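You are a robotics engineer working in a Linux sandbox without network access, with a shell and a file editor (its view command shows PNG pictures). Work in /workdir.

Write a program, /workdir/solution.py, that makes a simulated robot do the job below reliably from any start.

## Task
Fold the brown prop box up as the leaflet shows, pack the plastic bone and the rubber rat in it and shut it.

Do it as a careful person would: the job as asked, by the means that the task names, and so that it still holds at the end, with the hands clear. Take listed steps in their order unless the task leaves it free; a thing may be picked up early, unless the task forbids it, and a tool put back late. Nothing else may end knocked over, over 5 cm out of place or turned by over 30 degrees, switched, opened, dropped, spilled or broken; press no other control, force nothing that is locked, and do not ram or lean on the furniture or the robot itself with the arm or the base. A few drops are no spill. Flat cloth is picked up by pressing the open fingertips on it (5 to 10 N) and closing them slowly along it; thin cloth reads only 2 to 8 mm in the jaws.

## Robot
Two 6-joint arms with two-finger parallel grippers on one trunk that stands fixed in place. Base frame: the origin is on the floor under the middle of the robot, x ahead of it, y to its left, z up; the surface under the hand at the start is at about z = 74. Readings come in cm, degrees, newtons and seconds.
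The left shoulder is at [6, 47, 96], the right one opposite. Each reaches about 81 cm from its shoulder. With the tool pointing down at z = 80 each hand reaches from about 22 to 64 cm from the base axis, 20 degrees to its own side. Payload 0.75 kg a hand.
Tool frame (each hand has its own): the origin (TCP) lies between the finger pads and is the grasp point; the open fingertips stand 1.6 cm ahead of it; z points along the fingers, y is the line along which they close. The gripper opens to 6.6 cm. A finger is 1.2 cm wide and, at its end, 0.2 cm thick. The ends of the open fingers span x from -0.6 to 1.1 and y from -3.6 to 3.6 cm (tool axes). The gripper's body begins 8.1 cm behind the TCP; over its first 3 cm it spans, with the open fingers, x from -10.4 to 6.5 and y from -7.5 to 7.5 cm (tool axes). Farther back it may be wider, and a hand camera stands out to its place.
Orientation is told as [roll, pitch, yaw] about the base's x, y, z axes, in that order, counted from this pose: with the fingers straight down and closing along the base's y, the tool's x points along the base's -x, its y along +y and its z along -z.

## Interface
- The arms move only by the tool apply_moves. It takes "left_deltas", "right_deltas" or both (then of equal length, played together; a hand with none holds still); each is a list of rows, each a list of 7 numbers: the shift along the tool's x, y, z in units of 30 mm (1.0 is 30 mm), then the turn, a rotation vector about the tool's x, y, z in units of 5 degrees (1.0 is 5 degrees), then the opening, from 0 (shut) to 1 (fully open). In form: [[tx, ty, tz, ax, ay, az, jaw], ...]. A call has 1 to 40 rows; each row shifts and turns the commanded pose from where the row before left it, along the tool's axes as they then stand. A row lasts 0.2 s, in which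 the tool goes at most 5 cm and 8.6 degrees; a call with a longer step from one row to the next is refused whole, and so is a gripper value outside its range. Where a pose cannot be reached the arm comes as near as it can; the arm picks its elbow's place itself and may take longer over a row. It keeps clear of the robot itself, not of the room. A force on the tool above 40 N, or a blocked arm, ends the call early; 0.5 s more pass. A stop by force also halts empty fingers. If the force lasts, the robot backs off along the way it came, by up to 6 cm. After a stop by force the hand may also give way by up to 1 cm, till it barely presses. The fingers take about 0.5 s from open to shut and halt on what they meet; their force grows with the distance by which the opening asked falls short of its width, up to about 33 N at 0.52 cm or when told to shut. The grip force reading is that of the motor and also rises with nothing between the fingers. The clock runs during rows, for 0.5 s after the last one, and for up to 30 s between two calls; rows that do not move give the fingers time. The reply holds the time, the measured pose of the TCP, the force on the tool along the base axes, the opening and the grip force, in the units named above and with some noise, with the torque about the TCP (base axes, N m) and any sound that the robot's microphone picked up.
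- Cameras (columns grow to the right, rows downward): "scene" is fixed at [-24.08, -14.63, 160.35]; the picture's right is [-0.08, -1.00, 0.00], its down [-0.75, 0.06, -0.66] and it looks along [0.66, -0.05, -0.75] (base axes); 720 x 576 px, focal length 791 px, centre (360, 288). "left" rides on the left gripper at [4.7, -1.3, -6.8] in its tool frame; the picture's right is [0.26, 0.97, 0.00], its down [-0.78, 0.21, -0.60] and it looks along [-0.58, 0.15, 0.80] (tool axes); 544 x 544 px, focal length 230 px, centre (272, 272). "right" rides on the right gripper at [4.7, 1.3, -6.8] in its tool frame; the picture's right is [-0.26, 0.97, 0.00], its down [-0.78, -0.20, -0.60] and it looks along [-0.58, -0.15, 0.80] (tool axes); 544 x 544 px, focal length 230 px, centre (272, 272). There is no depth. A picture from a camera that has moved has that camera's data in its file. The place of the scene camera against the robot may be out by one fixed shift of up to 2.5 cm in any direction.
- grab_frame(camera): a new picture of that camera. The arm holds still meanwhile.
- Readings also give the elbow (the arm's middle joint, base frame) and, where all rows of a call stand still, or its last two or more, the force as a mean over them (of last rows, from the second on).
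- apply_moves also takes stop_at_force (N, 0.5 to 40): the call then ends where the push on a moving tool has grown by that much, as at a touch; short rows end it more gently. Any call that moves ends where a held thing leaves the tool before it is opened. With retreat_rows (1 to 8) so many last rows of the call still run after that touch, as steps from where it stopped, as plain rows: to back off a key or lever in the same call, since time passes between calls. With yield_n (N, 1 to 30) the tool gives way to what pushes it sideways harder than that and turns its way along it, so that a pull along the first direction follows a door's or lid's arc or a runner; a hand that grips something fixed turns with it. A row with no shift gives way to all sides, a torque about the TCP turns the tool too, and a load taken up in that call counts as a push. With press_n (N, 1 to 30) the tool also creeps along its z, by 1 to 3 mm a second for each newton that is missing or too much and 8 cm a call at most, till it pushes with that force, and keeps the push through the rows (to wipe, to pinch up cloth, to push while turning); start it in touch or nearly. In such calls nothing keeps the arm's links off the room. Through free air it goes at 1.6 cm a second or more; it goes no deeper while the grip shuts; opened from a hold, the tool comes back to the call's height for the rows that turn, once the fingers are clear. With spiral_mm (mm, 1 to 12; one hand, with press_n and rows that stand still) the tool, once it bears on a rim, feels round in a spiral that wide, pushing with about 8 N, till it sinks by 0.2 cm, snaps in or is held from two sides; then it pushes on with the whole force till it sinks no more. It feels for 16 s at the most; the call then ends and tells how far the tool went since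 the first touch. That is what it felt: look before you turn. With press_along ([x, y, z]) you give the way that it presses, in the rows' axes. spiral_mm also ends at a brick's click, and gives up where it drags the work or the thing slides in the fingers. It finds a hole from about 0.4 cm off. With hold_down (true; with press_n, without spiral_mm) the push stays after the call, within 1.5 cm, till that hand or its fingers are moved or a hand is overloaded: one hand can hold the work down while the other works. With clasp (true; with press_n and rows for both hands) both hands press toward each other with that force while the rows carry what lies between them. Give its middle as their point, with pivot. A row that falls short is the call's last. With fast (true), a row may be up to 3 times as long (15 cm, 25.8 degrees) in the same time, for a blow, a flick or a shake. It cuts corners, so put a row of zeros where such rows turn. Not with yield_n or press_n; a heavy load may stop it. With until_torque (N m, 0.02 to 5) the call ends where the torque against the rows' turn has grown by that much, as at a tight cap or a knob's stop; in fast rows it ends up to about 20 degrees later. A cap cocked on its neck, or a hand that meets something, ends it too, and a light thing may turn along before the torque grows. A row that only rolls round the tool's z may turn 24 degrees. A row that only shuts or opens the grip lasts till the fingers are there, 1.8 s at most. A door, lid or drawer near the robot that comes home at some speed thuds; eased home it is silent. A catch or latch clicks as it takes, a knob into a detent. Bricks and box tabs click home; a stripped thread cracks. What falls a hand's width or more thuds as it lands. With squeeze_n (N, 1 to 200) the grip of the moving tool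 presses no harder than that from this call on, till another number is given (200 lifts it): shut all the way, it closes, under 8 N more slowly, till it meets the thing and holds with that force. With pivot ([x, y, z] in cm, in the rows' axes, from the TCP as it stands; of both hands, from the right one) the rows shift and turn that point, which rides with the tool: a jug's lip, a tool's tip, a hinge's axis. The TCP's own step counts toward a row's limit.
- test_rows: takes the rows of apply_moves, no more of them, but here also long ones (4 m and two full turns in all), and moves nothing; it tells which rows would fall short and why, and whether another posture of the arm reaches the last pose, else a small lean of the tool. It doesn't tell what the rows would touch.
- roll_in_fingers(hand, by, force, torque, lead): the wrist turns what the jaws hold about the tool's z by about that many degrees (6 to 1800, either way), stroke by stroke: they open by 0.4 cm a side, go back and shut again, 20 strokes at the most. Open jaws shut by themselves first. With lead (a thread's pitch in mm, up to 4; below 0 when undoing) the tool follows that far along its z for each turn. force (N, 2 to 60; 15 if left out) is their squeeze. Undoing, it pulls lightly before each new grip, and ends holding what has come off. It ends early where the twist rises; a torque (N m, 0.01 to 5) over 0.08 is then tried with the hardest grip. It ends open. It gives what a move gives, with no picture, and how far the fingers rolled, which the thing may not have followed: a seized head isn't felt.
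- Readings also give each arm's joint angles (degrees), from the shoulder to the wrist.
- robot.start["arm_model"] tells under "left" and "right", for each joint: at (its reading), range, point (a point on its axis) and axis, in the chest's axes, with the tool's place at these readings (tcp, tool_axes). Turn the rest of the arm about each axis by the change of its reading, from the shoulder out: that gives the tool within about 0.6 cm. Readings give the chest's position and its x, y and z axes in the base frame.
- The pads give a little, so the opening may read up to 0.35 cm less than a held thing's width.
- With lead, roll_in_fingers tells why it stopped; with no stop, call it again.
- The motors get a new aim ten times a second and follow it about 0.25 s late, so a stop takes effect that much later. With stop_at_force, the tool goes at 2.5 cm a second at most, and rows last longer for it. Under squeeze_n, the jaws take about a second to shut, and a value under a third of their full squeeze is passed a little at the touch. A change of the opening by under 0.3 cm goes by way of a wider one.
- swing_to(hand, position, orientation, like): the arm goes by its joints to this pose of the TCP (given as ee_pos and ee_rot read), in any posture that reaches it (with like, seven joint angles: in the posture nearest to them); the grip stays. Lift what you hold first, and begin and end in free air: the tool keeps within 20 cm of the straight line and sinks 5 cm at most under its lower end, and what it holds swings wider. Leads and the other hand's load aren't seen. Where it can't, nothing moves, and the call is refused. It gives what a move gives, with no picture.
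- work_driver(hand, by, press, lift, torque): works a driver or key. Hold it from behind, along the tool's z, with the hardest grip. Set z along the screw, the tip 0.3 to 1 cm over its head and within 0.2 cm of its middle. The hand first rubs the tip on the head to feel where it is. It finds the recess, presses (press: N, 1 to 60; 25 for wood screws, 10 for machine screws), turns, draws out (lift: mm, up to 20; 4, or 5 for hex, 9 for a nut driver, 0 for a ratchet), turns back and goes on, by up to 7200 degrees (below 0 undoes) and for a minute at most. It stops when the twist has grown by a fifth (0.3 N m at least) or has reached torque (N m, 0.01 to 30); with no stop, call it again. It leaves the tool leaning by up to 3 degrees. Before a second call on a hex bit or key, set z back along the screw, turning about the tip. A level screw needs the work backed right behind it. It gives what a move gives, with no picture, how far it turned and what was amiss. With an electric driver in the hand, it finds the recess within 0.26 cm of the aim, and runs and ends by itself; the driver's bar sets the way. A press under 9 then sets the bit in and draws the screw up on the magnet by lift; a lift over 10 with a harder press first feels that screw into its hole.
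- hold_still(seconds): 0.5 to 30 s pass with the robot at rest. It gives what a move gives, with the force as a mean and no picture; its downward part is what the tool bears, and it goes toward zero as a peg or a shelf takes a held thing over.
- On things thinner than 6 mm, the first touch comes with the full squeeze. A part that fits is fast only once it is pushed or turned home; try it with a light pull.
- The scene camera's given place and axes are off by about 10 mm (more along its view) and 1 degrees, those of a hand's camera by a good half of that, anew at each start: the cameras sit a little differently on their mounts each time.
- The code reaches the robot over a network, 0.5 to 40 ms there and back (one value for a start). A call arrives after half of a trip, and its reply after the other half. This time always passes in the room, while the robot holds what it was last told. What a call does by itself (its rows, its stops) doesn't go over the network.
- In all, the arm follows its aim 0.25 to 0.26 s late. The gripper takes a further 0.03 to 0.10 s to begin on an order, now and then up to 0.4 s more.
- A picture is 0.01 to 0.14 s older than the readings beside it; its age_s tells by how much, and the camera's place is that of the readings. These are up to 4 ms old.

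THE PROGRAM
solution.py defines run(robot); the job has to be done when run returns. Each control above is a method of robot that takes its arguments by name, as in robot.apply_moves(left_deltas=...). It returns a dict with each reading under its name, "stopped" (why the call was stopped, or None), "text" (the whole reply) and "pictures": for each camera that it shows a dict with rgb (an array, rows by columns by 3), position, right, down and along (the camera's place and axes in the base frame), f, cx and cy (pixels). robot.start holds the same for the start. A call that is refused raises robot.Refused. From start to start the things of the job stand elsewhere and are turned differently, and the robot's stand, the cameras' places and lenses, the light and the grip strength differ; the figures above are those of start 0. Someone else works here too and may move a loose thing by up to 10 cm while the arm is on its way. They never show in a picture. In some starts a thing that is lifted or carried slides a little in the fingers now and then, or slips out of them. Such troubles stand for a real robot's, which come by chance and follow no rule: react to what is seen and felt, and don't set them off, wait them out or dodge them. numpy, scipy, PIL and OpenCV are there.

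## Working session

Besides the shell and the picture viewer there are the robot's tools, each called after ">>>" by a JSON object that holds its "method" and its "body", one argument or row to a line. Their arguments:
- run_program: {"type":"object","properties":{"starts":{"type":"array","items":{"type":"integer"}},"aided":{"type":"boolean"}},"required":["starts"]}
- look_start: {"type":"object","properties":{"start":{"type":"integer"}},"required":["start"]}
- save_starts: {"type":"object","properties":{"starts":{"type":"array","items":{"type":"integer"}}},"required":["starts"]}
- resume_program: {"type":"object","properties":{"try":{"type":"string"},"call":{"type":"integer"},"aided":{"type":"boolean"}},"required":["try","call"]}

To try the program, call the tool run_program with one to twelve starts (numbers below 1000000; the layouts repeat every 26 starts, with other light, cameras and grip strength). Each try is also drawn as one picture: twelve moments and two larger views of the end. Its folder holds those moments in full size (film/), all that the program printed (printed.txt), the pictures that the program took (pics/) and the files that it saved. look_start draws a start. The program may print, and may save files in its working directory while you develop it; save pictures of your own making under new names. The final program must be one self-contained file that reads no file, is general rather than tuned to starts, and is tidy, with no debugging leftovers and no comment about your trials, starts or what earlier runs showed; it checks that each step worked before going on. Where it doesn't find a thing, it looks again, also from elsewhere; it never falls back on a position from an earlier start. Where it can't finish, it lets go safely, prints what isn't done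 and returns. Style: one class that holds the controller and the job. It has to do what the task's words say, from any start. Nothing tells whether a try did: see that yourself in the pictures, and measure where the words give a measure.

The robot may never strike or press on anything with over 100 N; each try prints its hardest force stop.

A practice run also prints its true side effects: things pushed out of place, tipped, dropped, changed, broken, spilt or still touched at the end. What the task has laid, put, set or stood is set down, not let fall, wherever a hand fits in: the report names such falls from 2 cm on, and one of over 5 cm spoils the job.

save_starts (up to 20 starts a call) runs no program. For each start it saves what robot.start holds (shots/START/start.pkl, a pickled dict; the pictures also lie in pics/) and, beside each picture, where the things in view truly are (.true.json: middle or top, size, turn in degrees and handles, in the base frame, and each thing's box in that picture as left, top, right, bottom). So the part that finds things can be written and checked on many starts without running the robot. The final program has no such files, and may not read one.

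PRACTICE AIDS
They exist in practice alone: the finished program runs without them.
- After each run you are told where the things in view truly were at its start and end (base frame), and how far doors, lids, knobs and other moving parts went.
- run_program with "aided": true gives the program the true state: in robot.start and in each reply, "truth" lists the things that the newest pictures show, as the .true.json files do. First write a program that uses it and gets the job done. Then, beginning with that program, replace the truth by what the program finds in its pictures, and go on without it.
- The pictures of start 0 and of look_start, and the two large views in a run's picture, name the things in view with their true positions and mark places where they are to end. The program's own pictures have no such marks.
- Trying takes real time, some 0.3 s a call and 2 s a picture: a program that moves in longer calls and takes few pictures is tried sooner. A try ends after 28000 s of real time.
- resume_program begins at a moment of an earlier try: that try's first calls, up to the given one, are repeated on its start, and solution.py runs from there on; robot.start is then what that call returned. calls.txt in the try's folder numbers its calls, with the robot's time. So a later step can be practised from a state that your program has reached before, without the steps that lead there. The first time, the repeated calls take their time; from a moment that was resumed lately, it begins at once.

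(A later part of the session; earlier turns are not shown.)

```bash
cd /workdir; cat fin/h_fold.py
```

```text
    # ------------------------------------------------------------ folding with one hand

    def seat(self, flap, inside, angle, width, roll, press):
        """Set the inner fingertip on the card and the outer one beside the panel's edge."""
        origin, frame = self.frame()
        beyond = .3 * unit((origin + frame @ flap.hinge - SHOULDER['right']) * [1, 1, 0]) @ frame
        self.approach('right', *(flap.way(inside, z, roll, width).shifted(beyond) for z in (7, flap.length * sin(angle) + 1.5, 1.2)))
        self.move('right', flap.way(inside, .2, roll, width, press=3, rows=3), flap.way(inside, .2, roll, width, press=press, rows=4))

    def stroke(self, flap, angle, pinch, top=42, on_to=0, hold=4):
        """Pinch the panel's edge and roll the hand, so that friction lifts it.  Gives the angle reached, or None if it slips."""
        *squeezes, dip, toe, straighter = pinch if angle < 14 else (9, 9, *pinch[2:])
        flap = replace(flap, slant=flap.slant - straighter).toed(toe)
        inside = max(-2.4, flap.length * cos(angle) + .85 + .25 * (angle > 12) - OPEN)
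        level = (dip - np.degrees(.22 / flap.span(inside, 0, angle))) * (angle < 20)
        width, way = flap.span(inside, level, angle), partial(flap.way, inside, .2)
        self.seat(flap, inside, angle, min(OPEN, width + 1), level, PINCHING[0][2])
        biting = [way(level + roll, width, width - bite, press, inward=inward) for roll, bite, press, inward in PINCHING]
        self.move('right', way(level, width, width, PINCHING[0][2], 3), *biting, squeeze_n=8)
        place = inside + (angle < 28) * max(0, width - self.width('right') - .15)       # the card may have slid under the inner finger
        roll, peak, ways, eased = level + PINCHING[-1][0], angle, [], 19
        caught = angle > 28 or self.reply['right_grip_force'] > 3

        def against(a, roll, bite, press):
            return way(roll, flap.gap(place, roll, a), flap.gap(place, roll, a) - bite, press)

        if caught:
            for roll in np.linspace(roll + 3, top, int(top / 4)):
                peak = roll + np.degrees(np.arcsin(min(.95, sin(angle) - place * sin(roll) / flap.length)))
                width = flap.span(place, roll, peak)
                ways.append(way(roll, width, width - 1.5, np.interp(roll, [20, 42], [26, 22]), inward=3))
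            split = 2 * (squeezes[0] != squeezes[1])
            for part, squeeze in zip((ways[:split], ways[split:]), squeezes):
                if part:
                    self.move('right', *part, squeeze_n=squeeze)
            caught = self.reply['right_grip_force'] > 3 or peak > top + 35
        if caught:
            if on_to > peak > top + 40:
                self.move('right', *(against(a, top, .3, eased) for a in np.linspace(peak, on_to, 8)), squeeze_n=22, learn=False)
                peak = on_to
            self.wait(hold)
        rest = max(angle, .55 * (peak - 25))
        wide, half = min(OPEN, flap.gap(place, 0, rest) + 1.2), roll / 2 * (peak <= 90)
        if peak > 90:
            back = [against(a, np.interp(a, [rest, 90, peak], [0, 5, top]), -.3, eased) for a in np.linspace(peak, rest, 12)[1:]]
        else:
            back = [way(roll - 1, width, press=15), way(roll - 2, wide, press=14, rows=4), way(half, wide, press=10)]
        self.move('right', *back, way(half, wide, press=10, rows=2), flap.way(inside, 1.2, half, wide, rows=3),
                  flap.way(inside, 7, 0, wide), learn=False)
        return peak if caught else None

    def overbend(self, flap, angle, schedule, hold):
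        """Bend a half-raised panel far beyond upright and hold it there, so that it springs back to upright."""
        inside, press = max(-4.3, flap.length * cos(angle) - 5.8), schedule[0][2]
        wide = min(OPEN, flap.gap(inside, 0, angle) + 1)
        self.seat(flap, inside, angle, wide, 0, press)
        angles, rolls, presses = np.array([(angle, 0, press)] + [row for row in schedule if row[0] > angle + 4]).T

        def against(a, bite, share):
            roll = np.interp(a, angles, rolls)
            width = flap.gap(inside, roll, a)
            return flap.way(inside, .2, roll, width, width - bite, share * np.interp(a, angles, presses))

        sweep = np.linspace(angle, angles[-1], int((angles[-1] - angle) / 5) + 2)
        self.move('right', *(against(a, .2, 1) for a in sweep), squeeze_n=30, learn=False)
        self.wait(hold)
        self.move('right', *(against(a, 0, .8) for a in sweep[::-2] if a > .6 * angles[-1] - 14),
                  flap.way(inside, .2, 0, wide, press=press / 2, rows=3), learn=False)
        self.move('right', flap.way(inside, 1, 0, wide, rows=3), flap.way(inside, 7, 0, wide))
        return angles[-1]

    def sprung_back(self, name, before, peak, spread=5):
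        """A crease has been bent to `peak`, if all went well; otherwise it is as before."""
        hoped = max(before, .62 * (peak - 12))
        self.disturbed()
        self.expect(name, .35 * before + .65 * hoped, max(spread, (hoped - before) / 3))

    def crease(self, name, goal, enough, schedule):
        """Work a panel up until it stands at `goal` by itself."""
        slips = overbends = 0
        for _ in range(12):
            flap, = self.arrange(name, Flap.outlooks)
            angle = self.angle(name)
            if angle < 55:
                nearly_there = angle > 38 and goal < 60
                peak = self.stroke(flap, angle, PINCHES[slips], top=24 if nearly_there else 42, on_to=min(125, 1.67 * goal + 24))
            else:
                peak, overbends = self.overbend(flap, angle, schedule, 7 + 6 * overbends), overbends + 1
            slips += peak is None
            self.sprung_back(name, angle, peak or 30, 9)
            for ear in (other for other in NAMES if PANELS[other][0] == name and angle >= 55):
                self.expect(ear, self.angle(ear) - 2, 4.5)
            if self.angle(name) < 28:
                self.locate('right', flap.side_looks())
                self.fresh = None
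            self.locate('right', flap.outlooks())
            if self.angle(name) >= goal or slips == len(PINCHES) or overbends == 2:
                break
        if self.angle(name) < enough:
            raise Stuck(f'the {name} does not stay up')

    def turn_ear(self, name):
        """Sweep an ear in, past its place, until it stays across the end of the tray."""
        for attempt in range(5):
            second = bool(self.angle(name) > 24)
            ear = self.arrange(name, lambda *ears: ears[second].outlooks())[second]
            ear = replace(ear, wall=self.angle(PANELS[name][0]))
            angle, peak = self.angle(name), ear.sweep[-1][1] + 5 * max(0, attempt - 1) * second
            start = angle if second else angle - 14
            self.approach('right', *(ear.astride(start, z) for z in (8.5, 6, 1.5)), ear.way(start, 1, wider=3))
            self.move('right', ear.way(start, press=3, rows=3, wider=3), ear.way(start, press=11, rows=3, wider=3))
            self.move('right', *(ear.way(a, press=11, wider=max(0, angle - a) / 5) for a in np.linspace(start, peak, int((peak - start) / 6))),
                      squeeze_n=15, learn=False)
            self.wait(6 if second else .5)
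            rest = .6 * (peak - 14) - 4
            self.move('right', *(ear.way(a, press=6) for a in np.linspace(peak, rest, 5)), ear.way(rest, press=4.5, rows=2, wider=1),
                      ear.way(rest, 1.2, rows=3, wider=1), ear.way(rest, 8, wider=1), learn=False)
            self.sprung_back(name, angle, peak - 10)
            self.disturbed(.5, 4)
            self.locate('right', replace(ear, sweep=EAR_SWEEPS[1]).outlooks())
            if self.angle(name) > 73 - 3 * max(0, attempt - 1):
                return
        raise Stuck(f'the {name} does not stay in')

    def inner_slope(self):
        """The angle from the top of the front wall to the free edge of the inner wall."""
        inner = self.angle('inner wall')
        return self.angle('wall top') + atan2(4.58 * sin(inner), .68 + 4.58 * cos(inner))

    def lift_inner_edge(self):
        """Raise the edge of the inner wall just enough for a finger to get under it; more would weaken the wrong crease."""
        for pinch in ((9, 9, -1, 4, 0), *PINCHES):
            flap, = self.arrange('inner wall', Flap.outlooks)
            lifted = self.stroke(flap, max(0, self.inner_slope()), pinch, top=30, hold=3) is not None
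            self.disturbed()
            for name in ('wall top', 'inner wall'):
                self.expect(name, self.angle(name) + 3 * lifted, 3.5)
            self.locate('right', flap.outlooks())
            if lifted or self.inner_slope() >= 11:
                return
        if self.inner_slope() < 4:
            raise Stuck('the inner wall cannot be lifted')

    # ------------------------------------------------------------ folding with both hands

    def hold(self, hand, way, press):
        self.travel(hand, way.raised(11))
        self.touch_down(hand, replace(way, push=-press * UP))
        self.disturbed(.3, 1)

    def bend_wall_top(self):
        """With the front wall held flat, bend the inner wall up at the crease on top of the front wall."""
        for goal in (7, 12, 16):
            if self.inner_slope() < goal:
                self.lift_inner_edge()
            left, holder = self.arrange('wall top', Across.front_outlooks)
            self.hold('right', holder, 25)
            self.locate('left', left.front_outlooks())
            start = self.inner_slope()
            self.move('left', left.front((22, 7), 46, 2.5), left.front((21, 2), 46, 2.5), left.front((20, .2), 46, 2.5, push=(0, -2), rows=4))
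            self.move('left', *map(left.under_inner_wall, np.r_[0, np.linspace(min(start, 34), 34, 4)]), learn=False)
            self.move('left', *(left.front((14.9, .2), 46, 2.5, push=(0, -3), rows=rows) for rows in (5, 2)), learn=False)
            for places in (TOP_BENDING[:3], TOP_BENDING[3:]):
                self.move('left', *(left.under_inner_wall(*place) for place in places), learn=False)
            self.wait(5)
            self.move('left', left.under_inner_wall(90), left.under_inner_wall(60), left.front((20, 3), 50, 3.5),
                      left.front((20, 8), 46, 3.5), learn=False)
            self.lift_off('right')
            self.sprung_back('wall top', start, 96)
            self.expect('inner wall', 15, 4)
            self.locate('left', left.front_outlooks())
            if self.inner_slope() > 40:
                return
        raise Stuck('the top of the front wall does not bend')

    def lift_front_wall(self, left):
        """Pull the front wall up by the inner wall, far enough for the fingers to get behind it."""
        for _ in range(3):
            if self.angle('front wall') > 13:
                return
            grip = partial(left.round_inner_wall, top=self.inner_slope())
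            wall = self.angle('front wall')
            self.move('left', grip(wall, width=3.2, out=8), grip(wall, width=3.2, out=4))
            self.move('left', grip(wall, width=3.2), grip(wall, width=0, rows=5), grip(wall, width=0, rows=3), squeeze_n=25, learn=False)
            self.move('left', *(grip(a, width=0, lift=min(6, a / 3)) for a in (max(wall, 10), 20, 30, 36)))
            self.wait(3)
            self.move('left', grip(22, width=0), grip(22, width=3.2, rows=4), grip(22, width=3.2, out=5))
            self.disturbed(.3, 1)
            self.expect('front wall', 15, 7)
            self.locate('left', left.front_outlooks())
        if self.angle('front wall') < 10:
            raise Stuck('the front wall does not come up')

    def roll_in(self, left):
        """Stand the front wall up and turn the inner wall down over the ears."""
        wall = self.angle('front wall')
        if wall < 38:
            self.move('left', left.front((17.3, 8), 30), left.front((16, 3.5), 42), left.front((15, 1.2), 50))
            for angles in ((wall - 5, wall + 5, wall + 15), (max(48, wall + 20), 60), (72, 80, 86)):
                self.move('left', *map(left.under_front_wall, angles))
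            self.wait(3)
            self.move('left', left.under_front_wall(65), left.under_front_wall(45, .5), left.rolling_in(0, 1.5))
        else:
            self.move('left', left.rolling_in(0, 4), left.rolling_in(0, 1.5))
        for stage in range(len(ROLLING) - 1):
            self.move('left', *map(left.rolling_in, np.linspace(stage, stage + 1, 6)[stage > 0:]), squeeze_n=40, learn=False)
        self.move('left', left.front((8.85, .1), 6, 3.3, push=(-2, -5), rows=5), left.front((8.85, 0), 6, 3.3, push=(-2, -7), rows=3), learn=False)
        for width, jaw, press in ((2.4, 2.4, 4), (1.7, 1.6, 3), (1.1, .8, 0), (1, 0, 0)):
            self.move('left', left.front((8.85, .1), 5, width, jaw, (0, -press), 5), learn=False)
        self.move('left', left.front((9, .6), 5, 1.3, 0, rows=2), left.front((9.6, .8), 5, 2.6, rows=4), learn=False)

    def pull_home(self, left):
        """Squeeze the rolled wall at its foot and pull it down until its tabs click into the base."""
        self.move('left', left.front((9.6, .9), 1, 2.6, rows=3))
        for squeeze, pulls in ((10, (16,)), (33, (15, 28, 10, 30))):
            self.move('left', left.front((8.85, .9), 1, 1, .8, rows=5), left.front((8.85, .9), 1, 1, 0, rows=5), squeeze_n=squeeze, learn=False)
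            for pull in pulls:
                if self.heard.count('click') < 2:
                    self.move('left', left.front((8.85, .7), 1, 1, 0, (0, -pull), 5), learn=False)
        self.move('left', left.front((8.85, .9), 1, 1, 0, rows=3), left.front((9.6, 1), 2, 2.6, rows=4), left.front((9.6, 7.5), 6, 2.6))

    def press_rim(self):
        """Press the top of the rolled wall flat."""
        way, = self.arrange('wall rim', lambda way: [way.raised(8)])
        self.move('right', way.raised(5), way.raised(1))
        for press in (5, 15, 25):
            self.move('right', replace(way, push=-press * UP, rows=4), learn=False)
        self.lift_off('right', 8)
        self.disturbed(.5, 1.5)
        self.locate('right', [way.raised(8)])

    def roll_front_wall(self):
        for _ in range(3):
            left, holder = self.arrange('front wall', Across.front_outlooks)
            self.hold('right', holder, 25)
            self.locate('left', left.front_outlooks())
            if self.angle('front wall') < 78:
                self.lift_front_wall(left)
                self.roll_in(left)
            else:
                self.move('left', left.front((9.6, 8), 3, 2.8), left.front((9.6, 4), 2, 2.8))
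            self.pull_home(left)
            self.lift_off('right')
            self.disturbed(.6, 1.5)
            locked = 'click' in self.heard
            for name, angle, spread in (('front wall', 89, 12), ('wall top', 82, 6), ('inner wall', 97, 12), ('left side', 90, 3),
                                        ('right side', 90, 3), ('left front ear', 90, 4), ('right front ear', 90, 4)):
                self.expect(name, angle, 1.5 if locked else spread)
            self.locate('left', left.front_outlooks())
            if self.angle('front wall') > 78:
                self.press_rim()
                if 'click' in self.heard:
                    self.expect('wall top', 92, 2)
                    self.expect('inner wall', 88, 2)
                    self.locked = True
                    return
        raise Stuck('the tabs of the front wall do not lock')

    def raise_back_wall(self):
        """With the base held down, swing the lid up by its flap, which creases the back wall."""
        for _ in range(3):
            right, holder = self.arrange('back wall', lambda right, _: right.flap_outlooks(self.angle('back wall'), self.angle('lid flap')))
            if 'left' not in self.studied:
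                self.study('left', 5)
            self.hold('left', holder, 20)
            start = self.angle('back wall') + self.angle('lid')
            self.locate('right', right.flap_outlooks(start, self.angle('lid flap')))
            grip = partial(right.round_lid_flap, flap=self.angle('lid flap'))
            self.move('right', grip(start, width=3.5, out=7), grip(start, width=3.5, out=3))
            self.move('right', grip(start, width=3.5), grip(start, width=0, rows=5), grip(start, width=0), squeeze_n=15, learn=False)
            for rises in ((8, 16), (24, 35), (50, 65), (80,)):
                self.move('right', *(grip(max(rise, start), width=0, lift=1) for rise in rises))
            self.wait(3)
            self.move('right', grip(60, width=0), grip(40, width=0), grip(40, width=3.5, rows=4), grip(40, width=3.5, out=5))
            self.lift_off('left')
            self.disturbed(.6, 1.5)
            self.expect('back wall', 22, 8)
            self.expect('lid', 3, 4.5)
            self.locate('right', right.flap_outlooks(30, self.angle('lid flap')))
            if self.angle('back wall') + self.angle('lid') > 18:
                return
        raise Stuck('the back wall does not come up')

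    def lid_is_shut(self):
        return self.angle('back wall') + self.angle('lid') > 168

    def hold_front_wall(self, left):
        """Press on the front wall's outer edge; fingers that slip astride the wall would tilt the box, so they are set afresh."""
        for out in (0, .2, .4):
            self.locate('left', [replace(left.on_wall_top(11, 4), jaw=OPEN)])
            self.move('left', left.on_wall_top(8, 2.5, rows=4), left.on_wall_top(5.6, 1.2))
            self.move('left', left.on_wall_top(5.55, out - .1, rows=4))
            self.move('left', left.on_wall_top(5.2, out, 3, rows=3), left.on_wall_top(5.2, out, 20, rows=5))
            self.disturbed(.3, 1)
            if self.here('left', measured=True).p[2] > left.on_wall_top(4.7).p[2]:
                return
            self.release_front_wall(left)
        raise Stuck('the front wall cannot be held')

    def release_front_wall(self, left):
        self.move('left', replace(left.on_wall_top(5.2, rows=4), jaw=1.6), replace(left.on_wall_top(5.8, 1.5, rows=3), jaw=1.8), left.on_wall_top(11, 7))

    def press_lid(self, right):
        self.move('right', right.on_lid(5.7, 7), right.on_lid(5.6, 12), learn=False)
        self.wait(10)
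        self.move('right', right.on_lid(5.9, rows=3), right.on_lid(7, rows=3), right.on_lid(14), right.over_lid())

    def check_lid(self):
        """Look at the lid after it has had time to spring open, and keep the posture that explains the picture best."""
        self.wait(8)
        self.disturbed(1, 2.5)
        shot, before, results = self.shoot('right'), (self.state, self.doubt), []
        for posture in LID_POSTURES:
            self.state, self.doubt = (x.copy() for x in before)
            for name, belief in zip(('back wall', 'lid', 'lid flap'), posture):
                self.expect(name, *belief)
            fits = self.update(shot, slack=0)
            results.append((self.agreement(shot) + 20 * fits, fits, self.state, self.doubt))
        _, fits, self.state, self.doubt = max(results, key=lambda result: result[0])
        if not fits:
            self.find_box('right')

    def shut(self):
        """Hold the front wall, swing the lid over, tuck its flap in behind the wall and press it home."""
        for _ in range(3):
            right, left = self.arrange('lid', lambda right, _: right.lid_outlooks())
            self.hold_front_wall(left)
            self.locate('right', right.lid_outlooks())
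            wall = self.angle('back wall')
            lid = min(self.angle('lid'), 122 - wall)
            behind = right.behind_lid(wall, lid, 13, -65, push=0, off=4)
            self.travel('right', right.between((-36, 24), -40))
            self.move('right', right.between((min(-33, behind.p[1] - 4), behind.p[2] + 2), -65), behind)
            for ways in right.closing(wall, lid, self.angle('lid flap')):
                self.move('right', *ways, squeeze_n=40, learn=False)
            self.release_front_wall(left)
            self.move('right', right.tucking(8, 8.4, (0, -5), 1.2), learn=False)
            self.press_lid(right)
            for name in ('back wall', 'lid', 'left back ear', 'right back ear'):
                self.expect(name, 90, 2)
            self.park('left')
            self.check_lid()
            if 158 < self.angle('back wall') + self.angle('lid') < 173:
                self.travel('right', right.on_lid(13))
                self.press_lid(right)
                self.check_lid()
            if self.lid_is_shut():
                return
        raise Stuck('the lid does not stay shut')
```

```bash
cd /workdir; cat fin/e_steps.py
```

```text
# ---------------------------------------------------------------- how each fold is made

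@dataclass
class Flap:
    """Folding with one hand: a fingertip holds the card down inside the crease while the other works the panel."""
    hinge: np.ndarray
    out: np.ndarray
    length: float
    along: np.ndarray
    slant: float
    corner: int

    def way(self, inside, z, roll, width, jaw=None, press=0, rows=1, inward=0):
        """The inner fingertip at (inside, z) from the crease, the outer one `width` from it and `roll` higher."""
        closing = self.out * cos(roll) + UP * sin(roll)
        fingers = (self.out * sin(roll) - UP * cos(roll)) * cos(self.slant) + self.along * sin(self.slant)
        tool = aim(fingers, -self.corner * np.sign(cross(closing, fingers) @ self.along) * closing)
        return Way(self.hinge + self.out * inside + UP * z + closing * width / 2, tool,
                   np.clip(width if jaw is None else jaw, 0, OPEN), -press * UP - inward * self.out, rows, (1.1 if self.corner > 0 else -.6, 0, 1.7))

    def toed(self, angle):
        """Turned so that the outer fingertip meets the panel's edge with its low corner first."""
        return replace(self, out=self.out * cos(angle) - self.along * sin(angle), along=self.along * cos(angle) + self.out * sin(angle))

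    def span(self, inside, roll, angle):
        """The opening at which the outer finger meets the panel's free edge."""
        return (self.length * polar(angle) - [inside, HALF_CARD]) @ polar(roll)

    def gap(self, inside, roll, angle):
        """The opening at which the outer finger meets the panel anywhere."""
        face = np.linspace(0, self.length)[:, None] * polar(angle) + HALF_CARD * polar(angle - 90) - [inside, .1]
        height = face @ polar(roll + 90)
        return np.clip((face @ polar(roll) - .06 * height)[height > min(0, height.max() - .01)].max(), .3, OPEN)

    def outlooks(self):
        return [self.way(inside, 9, 0, OPEN) for inside in (-1.5, 2)]

    def side_looks(self):
        """Poses from which even a slight rise of the panel shows."""
        return [self.way(inside, 8, roll, OPEN).shifted(aside * self.along) for inside in (3, 6, 9) for roll in (0, -15) for aside in (0, -5, 5)]


# The two sweeps of an ear: the inner fingertip's distance and bearing from the corner, by how much the
# jaws lead the ear at some of its angles, the slants that serve, and the ear's first and last angle
EAR_SWEEPS = ((4.8, 170, ((0, 70), (25, 8)), (0, 10, -10, 20), (-14, 74)),
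              (4.6, 242, ((33, 60, 100, 145), (22, 32, 25, 5)), (20, 10, 27), (33, 150)))
EAR_CARD = {name: np.vstack([surface_samples(name, .2) + z * UP for z in (-HALF_CARD, HALF_CARD)]) for name in NAMES if 'ear' in name}


@dataclass
class Ear:
    """Turning an ear in: one fingertip holds the base down and the other sweeps round it."""
    name: str
    sweep: tuple
    slant: float
    flip: int
    wall: float = 85

    def way(self, angle, z=.2, press=0, rows=1, wider=0):
        distance, bearing, lead = self.sweep[:3]
        mirror = vec(1 if 'left' in self.name else -1, 1 if 'front' in self.name else -1, 1)
        anchor = mirror * vec(*(distance * polar(bearing) + [8.15, 8.33]), 0)
        card, width = panel_point(self.name, EAR_CARD[self.name], {self.name: angle, PANELS[self.name][0]: self.wall}), 5
        for _ in range(2):
            roll = max(4.5, np.degrees(.25 / max(width, 2)))
            closing, side, up = (about(2, angle + np.interp(angle, *lead)) @ about(1, -roll) @ about(0, -self.slant)).T * mirror
            foot = anchor + .6 * abs(side[2]) * UP
            sideways, outward, height = np.array([side, closing, up]) @ (card - foot - .3 * UP).T
            width = (outward - .07 * height - 4 * np.max([0 * height, -height, abs(sideways) - .6 - .39 * height], 0)).max()
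        width = np.clip(width + wider, 0, OPEN)
        return Way(foot + z * UP + closing * width / 2, aim(-up, self.flip * closing), width, -press * UP, rows)

    def astride(self, angle, z):
        """Above the start of a sweep, moved out so that the outer finger is well clear of the ear."""
        way = self.way(angle, z, wider=OPEN)
        return way.shifted(self.flip * way.R[:, 1] * np.clip(self.way(angle).jaw + 1.3 - OPEN, 0, None))

    def outlooks(self):
        return [self.way(angle, 9.5, wider=OPEN) for angle in (self.sweep[-1][0], 70)]


@dataclass
class Across:
    """Poses for work across the box, given by y and z; the hand rolls about the box's x axis."""
    x: float = 0
    flip: int = -1
    slant: float = 0

    def between(self, point, roll, width=0, jaw=None, push=(0, 0), rows=1):
        """By the point between the fingertips."""
        up = vec(-sin(self.slant), *(cos(self.slant) * polar(90 - roll)))
        return Way(vec(self.x, *point), aim(-up, self.flip * vec(0, *polar(180 - roll))),
                   np.clip(width if jaw is None else jaw, 0, OPEN), vec(0, *push), rows)

    def front(self, point, roll, width=0, *more, **named):
        """By the fingertip on the front wall's side."""
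        return self.between(point + width / 2 * polar(180 - roll), roll, width, *more, **named)

    # The front wall, in three pieces: the wall itself, its narrow top, and the inner wall

    def front_outlooks(self, *_):
        return [self.between((y, z), roll, OPEN) for y, z, roll in ((20.5, 11, 35), (18, 12, 35), (17, 12.5, 45))]

    def under_inner_wall(self, angle, radius=3.9):
        roll, hinge = np.interp(angle, [45, 95], [46, 56]), vec(13.56, HALF_CARD) + HALF_CARD * polar(angle - 90)
        point = hinge + (5.2 * polar(angle) - (5.2 - radius) * polar(90 - roll) if angle < 90 - roll else radius * polar(angle))
        point += max(0, .2 - point[1]) / cos(roll) * polar(90 - roll)
        push = np.interp(angle, [0, 15, 46, 90], [0, 3, 4, 4.5]) * polar(angle + 90) - [0, 2 * (angle < 12)]
        return self.front(point, roll, np.interp(angle, [45, 80], [2.5, 3.5]), push=push, rows=2)

    def round_inner_wall(self, wall, top, width, out=0, lift=0, rows=2):
        roll = max(-5, 85 - top - wall)
        point = vec(8.67, HALF_CARD) + 5.1 * polar(wall) + (2.8 + out) * polar(90 - roll)
        return self.between(point, roll, width, push=lift * polar(wall + 90), rows=rows)

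    def under_front_wall(self, wall, off=0):
        point = vec(8.67, HALF_CARD) + (.3 + off) * polar(wall - 90) + 4 * polar(wall)
        return self.front(np.maximum(point, .4), 50, push=3 * (off == 0) * polar(wall + 90), rows=2)

    def rolling_in(self, stage, off=0):
        """One finger behind the front wall, the other turning the inner wall down into the tray."""
        wall, top, inner, depth, roll, *push = (np.interp(stage, range(len(ROLLING)), column) for column in ROLLING.T)
        total, width = wall + top + inner, 4.3
        point = panel_point('inner wall', (0, 14.24 + depth, -HALF_CARD), {'front wall': wall, 'wall top': top, 'inner wall': inner})[1:]
        point += (off + np.interp(total, [100, 150, 200], [.2, .15, 0])) * polar(total - 90)
        if stage >= 3:
            foot = vec(8.67, HALF_CARD) + HALF_CARD * polar(wall - 90) - point
            to_face = np.linalg.solve(np.array([polar(-roll), polar(wall)]).T, foot)[0]
            width = max(to_face, (foot + 4.9 * polar(wall)) @ (polar(-roll) - .07 * polar(90 - roll)), .9)
        return self.between(point + width / 2 * polar(-roll), roll, width, push=push)

    def on_wall_top(self, z, out=0, press=0, rows=1):
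        """The fingertips as a notch on the front wall's outer edge; the jaws are set to give way by the press."""
        return self.between(vec(8.82 + out, z) - .55 * polar(48), 48, 1.1, 1.1 - press / 55, (0, -press), rows)

    # The back wall, the lid and its flap

    def round_lid_flap(self, rise, flap, width, out=0, lift=0, rows=2):
        """Round the flap; with `lift` the hand also pulls the lid taut, so that only the back wall's crease bends."""
        flap -= .15 * rise
        point = lid_point(.9 * rise, .1 * rise, 16.29) + (1.5 + out) * polar(180 - rise - flap)
        return self.between(point, rise + flap - 90, width, push=lift * (polar(90 - rise) + 5 * polar(180 - rise)), rows=rows)

    def flap_outlooks(self, rise, flap):
        return [self.round_lid_flap(rise, flap, OPEN, out) for out in (10, 8)]

    def lid_outlooks(self):
        return [self.between((y, z), roll, OPEN) for y, z, roll in ((-14, 22, -30), (-20, 24, -35), (-28, 25, -40))]

    def behind_lid(self, wall, lid, along, roll, width=0, push=1.5, off=.2, rows=2):
        point = lid_point(wall, lid, along) + off * polar(270 - wall - lid) + (width / 2 + .1) * polar(-roll)
        return self.between(point, roll, width, push=push * polar(90 - wall - lid), rows=rows)

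    def tucking(self, slope, y, push, below=2.3):
        """The front finger at y, `below` the flap's crease; the rear one on the lid, which stands at this slope."""
        point = vec(y, 5.05 + 16.29 * sin(slope) - below)
        roll = min(np.arange(-50, 30, .25), key=lambda r: abs((point + 6.69 * polar(180 - r) + [8.9, -5.05]) @ polar(90 + slope) - .2))
        return self.front(point, roll, OPEN, push=push, rows=3)

    def closing(self, wall, lid, flap):
        """The poses that swing the lid over, hook its flap in and lead it down, in groups."""
        along = 11 + 2.2 * cos(flap) / sin(flap)
        rising = zip(np.linspace(wall, 87, 5), np.linspace(lid, min(lid + 11, 40), 5), np.linspace(13, 14.4, 5))
        return [[self.behind_lid(*place, -65, push=1.5 * (i > 0)) for i, place in enumerate(rising)],
                [self.behind_lid(88, np.clip(lid + 20, 35, 44), 13, -58)],
                [self.behind_lid(88, 47, along, -56), self.behind_lid(88, 47, along, -56, OPEN, rows=6)],
                [self.behind_lid(87, 55, along, -18, OPEN)],
                [self.tucking(32, 5.4, (-1, -1)), self.tucking(25, 6.3, (-1.5, -1))],
                [self.tucking(19, 6.9, (-2, -1)), self.tucking(15, 7.1, (-2, -1))],
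                [self.tucking(12, 7.3, (-2, -2)), self.tucking(9, 7.6, (-1, -2), 2)]]

    def on_lid(self, z, press=0, rows=4):
        return self.between((5.6, z), -14, OPEN, push=(0, -press), rows=rows)

    def over_lid(self):
        return self.between((5, 20), -14, OPEN)


# the panel's angle, the hand's roll and its press
WALL_BENDING = ((85, 5, 14), (100, 25, 14), (120, 36, 16), (140, 36, 18), (153, 32, 20))
WING_BENDING = ((85, 8, 12), (100, 26, 13), (125, 36, 14), (150, 35, 15), (168, 22, 16))
# The hand's roll, the jaws' bite, and the push downward and towards the crease, as a panel's edge is pinched
PINCHING = ((0, .3, 21, 0), (.4, .6, 21, .5), (.8, .9, 21, 1), (1.2, 1.2, 22, 1.5),
            (1.8, 1.5, 23, 1.5), (2.6, 1.7, 24, 2), (3.6, 1.8, 25, 2.5), (5, 1.8, 26, 3))
# Tried in turn where a flat panel's edge is not caught: first and later squeeze, the hand's first roll, its toe-in, and less slant
PINCHES = ((12, 12, -1, 2, 0), (10, 13, -1.5, 1, 4), (9, 14, -1, 2, 0), (15, 15, -1, 2, 8), (9, 14, -2.4, 4, 0), (12, 12, 0, 2, 5), (9, 13, -2, 0, 8))
# The inner wall's angle and the finger's distance from the crease: close in and sliding outward, it bends the top crease alone
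TOP_BENDING = ((46, 1.5), (60, 1.7), (75, 2.1), (90, 2.6), (105, 3.1), (118, 3.5))
# Back wall, lid and flap (angle, spread) with the lid shut, ajar, upright and fallen back
LID_POSTURES = (((88, 2), (92, 5), (86, 3)), ((80, 8), (70, 12), (70, 35)), ((45, 14), (55, 14), (60, 35)), ((25, 10), (20, 12), (60, 35)))
# front wall, wall top, inner wall; the finger's place on the inner wall; the hand's roll; its push along y and z
ROLLING = np.array([(42, 52, 1, 2.6, 48, 0, 0), (52, 62, 3, 2.6, 50, -1, -1), (62, 70, 5, 2.6, 52, -2, -1.5),
                    (74, 72, 5, 2.6, 54, -4, -1), (81, 77, 5, 2.7, 48, -4, -2.5), (83, 88, 7, 2.8, 38, -3, -4),
                    (85, 93, 14, 3.1, 28, -3, -5), (89, 96, 30, 3.3, 19, -3, -6), (90, 97, 46, 4, 12, -3, -5)])


def lid_point(wall, lid, along):
    return vec(-8.65, HALF_CARD) + 4.9 * polar(180 - wall) + along * polar(180 - wall - lid)


# ---------------------------------------------------------------- the steps, and what room each needs

class Role:
    """The ways in which one hand can do its part of a step; each option is (means, key poses, merit)."""

    def __init__(self, hand, options, reach=57):
        self.hand, self.reach = hand, reach
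        self.means, groups, self.merits = zip(*options)
        self.ways = [way for group in groups for way in group]
        self.starts = np.cumsum([0] + [len(group) for group in groups[:-1]])
        self.tcps, self.tools = np.array([w.tcp for w in self.ways]), np.array([w.R for w in self.ways])


class Step:
    """The hands' roles, the folds made before, and the points of the blank that need the table under them."""

    def __init__(self, roles, folds, support=()):
        self.roles, self.support = roles, np.array([(x, y) for x in (-6.5, 6.5) for y in (-7, 7)] + list(support))
        card = box_points(fold_vector(folds))[:, :2]
        self.outline = np.array([panel_point(name, (*corner, 0), folds) for name in NAMES for corner in PANELS[name][3]])
        low = [centre[:2] + radius * polar(a) for role in roles for way in role.ways
               for centre, radius in zip(*hand_balls(way.tcp, way.R, way.jaw)) if centre[2] - radius < 3.2 for a in range(0, 360, 60)]
        self.footprint, self.zone = cKDTree(card), cKDTree(np.vstack([card] + low))


def clearance(way, obstacles):
    """How far a hand, but for its fingertips, stays from the points in a tree."""
    centres, radii = hand_balls(way.tcp, way.R, way.jaw)
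    return (obstacles.query(centres)[0] - radii).min()


def raised_card(folds):
    points = box_points(folds)
    return np.vstack([points[points[:, 2] > 1], 99 * UP])


def flap_role(hinge, out, length, slants, rolls=(-4, 12, 28, 42)):
    flaps = [Flap(vec(*hinge, 0), vec(*out, 0), length, side * vec(out[1], out[0], 0), slant, corner)
             for side in (1, -1) for slant in slants for corner in (1, -1)]
    return Role('right', [(f, [f.way(-1, .3, roll, 6) for roll in rolls] + [f.way(-4, .3, 0, 6), f.way(-2, 9, 0, 6)],
                           .15 * f.corner - .02 * f.slant) for f in flaps], 54)


def ear_role(name, sweep):
    ears = [Ear(name, sweep, slant, flip) for slant in sweep[3] for flip in (1, -1)]
    return Role('right', [(e, e.outlooks()[:1] + [e.way(a) for a in np.linspace(*sweep[-1], 4)], -.2 * sweep[3].index(e.slant))
                          for e in ears])


def holder_role(hand, point, tilts, azimuths, others, folds):
    """Shut fingertips that hold the blank down at a point, clear of the card and of the other hand's poses."""
    card, options = cKDTree(raised_card(fold_vector(folds))), []
    for tilt, azimuth, yaw in product(tilts, azimuths, range(0, 360, 30)):
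        tool = aim(lean(azimuth, tilt), vec(*polar(yaw), 0))
        way = Way(vec(*point), tool, 0, tip=(.25 - .6 * np.clip(8 * tool[2, 0], -1, 1), 0, 1.68))
        room = min(gap_between([way], others) - 1.5, clearance(way, card) - .5)
        if room > 0:
            options.append((way, [way, way.raised(10)], .3 * min(room, 2) - .01 * tilt))
    return Role(hand, sorted(options, key=lambda option: -option[2])[:30])


def grasp_role(hand):
    """Grasps of a thing that lies along the x axis."""
    options = []
    for roll, slant in product(range(-24, 25, 12), range(-50, 51, 10)):
        way = Way(vec(0, 0, .3 + 1.2 * abs(sin(roll)) + .6 * abs(sin(slant))), about(0, roll) @ about(1, slant) @ DOWN, 5.6)
        options.append((way, [way, way.raised(9)], -.002 * roll ** 2 - .02 * abs(slant)))
    return Role(hand, options, 59.5)


def wall_pinches(folds):
    """Poses with the fingers on either side of a raised side wall."""
    ways = []
    for (name, x), y, slant, flip in product((('left side', 1), ('right side', -1)), (-2, 2), range(-30, 31, 15), (1, -1)):
        angle = folds[INDEX[name]]
        up = vec(x * cos(angle), 0, sin(angle))
        if angle > 60:
            ways.append(Way(vec(8.15 * x, y, HALF_CARD) + 2.8 * up, aim(vec(0, sin(slant), 0) - cos(slant) * up, vec(flip, 0, 0)), 4))
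    return ways


def blank_presses():
    """Poses with both open fingertips on the flat blank."""
    return [Way(vec(0, y, .2), about(2, yaw) @ about(1, slant) @ DOWN, tip=(.25 + .85 * np.sign(slant), 0, 1.68))
            for y, yaw, slant in product((0, -4.5, 5, -21), range(0, 360, 30), range(-28, 29, 14))]


def tray_margin(pose):
    """How far a thing in the tray is from where the lid's wings and flap come down."""
    x, y = item_points(pose).T
    return min((4.7 - abs(x)).min(), (y + 6).min(), (3.6 - y).min())


def plan_steps():
    """All steps in their order."""
    steps, folds, left = {}, {}, Across()

    def add(name, roles, result, support=()):
        steps[name] = Step(roles, dict(folds), support)
        folds.update(result)

    for name, x in (('right side', -1), ('left side', 1)):
        add(name, [flap_role((8.15 * x, 0), (x, 0), 4.9, (10, 16))], {name: 85}, [(13 * x, 0)])
    for name in ('left front ear', 'right front ear', 'left back ear', 'right back ear'):
        add(name, [ear_role(name, sweep) for sweep in EAR_SWEEPS], {name: 78})
    add('inner wall', [flap_role((0, 13.56), (0, 1), 5.22, (12, 17), (-4, 12, 28))], {}, [(0, 19.5)])

    lifter = Across(-3)
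    lifting = [lifter.front((21, 3), 46, 2.5), lifter.front((22, 9), 46, 2.5), lifter.under_inner_wall(5),
               *(lifter.under_inner_wall(*place) for place in TOP_BENDING[::2])]
    add('wall top', [Role('left', [(lifter, lifting, 0)]),
                     holder_role('right', (0, 10.8, .2), (30, 36), (75, 90, 105), lifting, folds)], {'wall top': 52}, [(-3, 20.5)])
    rolling = [left.round_inner_wall(0, 52, 3.2, 8), left.round_inner_wall(0, 52, 3.2), left.round_inner_wall(35, 52, 0),
               left.under_front_wall(15), left.under_front_wall(88), left.front((8.8, .2), 2, 3.3)]
    rolling += [left.rolling_in(stage) for stage in (0, 3, 6, 8)]
    add('front wall', [Role('left', [(left, rolling, 0)], 59),
                       holder_role('right', (0, -5, .2), (15, 22, 28), range(0, 181, 30), rolling, folds)],
        {'front wall': 90, 'wall top': 90, 'inner wall': 90}, [(0, 13)])
    pressing = [Way(vec(0, 7.95, 5.3), aim(lean(60, tilt), vec(flip, 0, 0)), 0) for tilt in (18, 10) for flip in (1, -1)]
    add('wall rim', [Role('right', [(way, [way, way.raised(7)], -.1 * (i // 2)) for i, way in enumerate(pressing)])], {})

    for name, x in (('left lid wing', 1), ('right lid wing', -1)):
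        add(name, [flap_role((7.7 * x, -23.3), (x, 0), 3.98, (12, 18))], {name: 95}, [(12 * x, -23.3), (0, -28)])
    add('lid flap', [flap_role((0, -29.84), (0, -1), 4.05, (12, 18))], {'lid flap': 70}, [(0, -34.5)])

    hands = [Across(0, flip, slant) for flip in (1, -1) for slant in (0, 10)]
    raising = Role('right', [(a, [a.round_lid_flap(rise, 70, 0) for rise in (0, 30, 60, 80)]
                              + [a.round_lid_flap(rise, 70, 3.5, 7) for rise in (0, 40)], -.02 * a.slant) for a in hands], 59)
    add('back wall', [raising, holder_role('left', (-1, 2.2, .2), (25, 31, 37), (-85, -70, -55, -40), raising.ways[:2], folds)],
        {'back wall': 28})
    holding = [Across(-5).on_wall_top(5.2), Across(-5).on_wall_top(11, 4)]
    hands = [Across(2.5, -1, slant) for slant in (10, 5)]
    shutting = [(a, [a.between((-35, 20), -45), a.behind_lid(28, 0, 14, -65, off=4), a.on_lid(5.6)]
                 + [group[-1] for group in a.closing(28, 0, 70)], .03 * a.slant) for a in hands]
    add('lid', [Role('right', shutting, 59), Role('left', [(Across(-5), holding, 0)])], {})
    return steps
```

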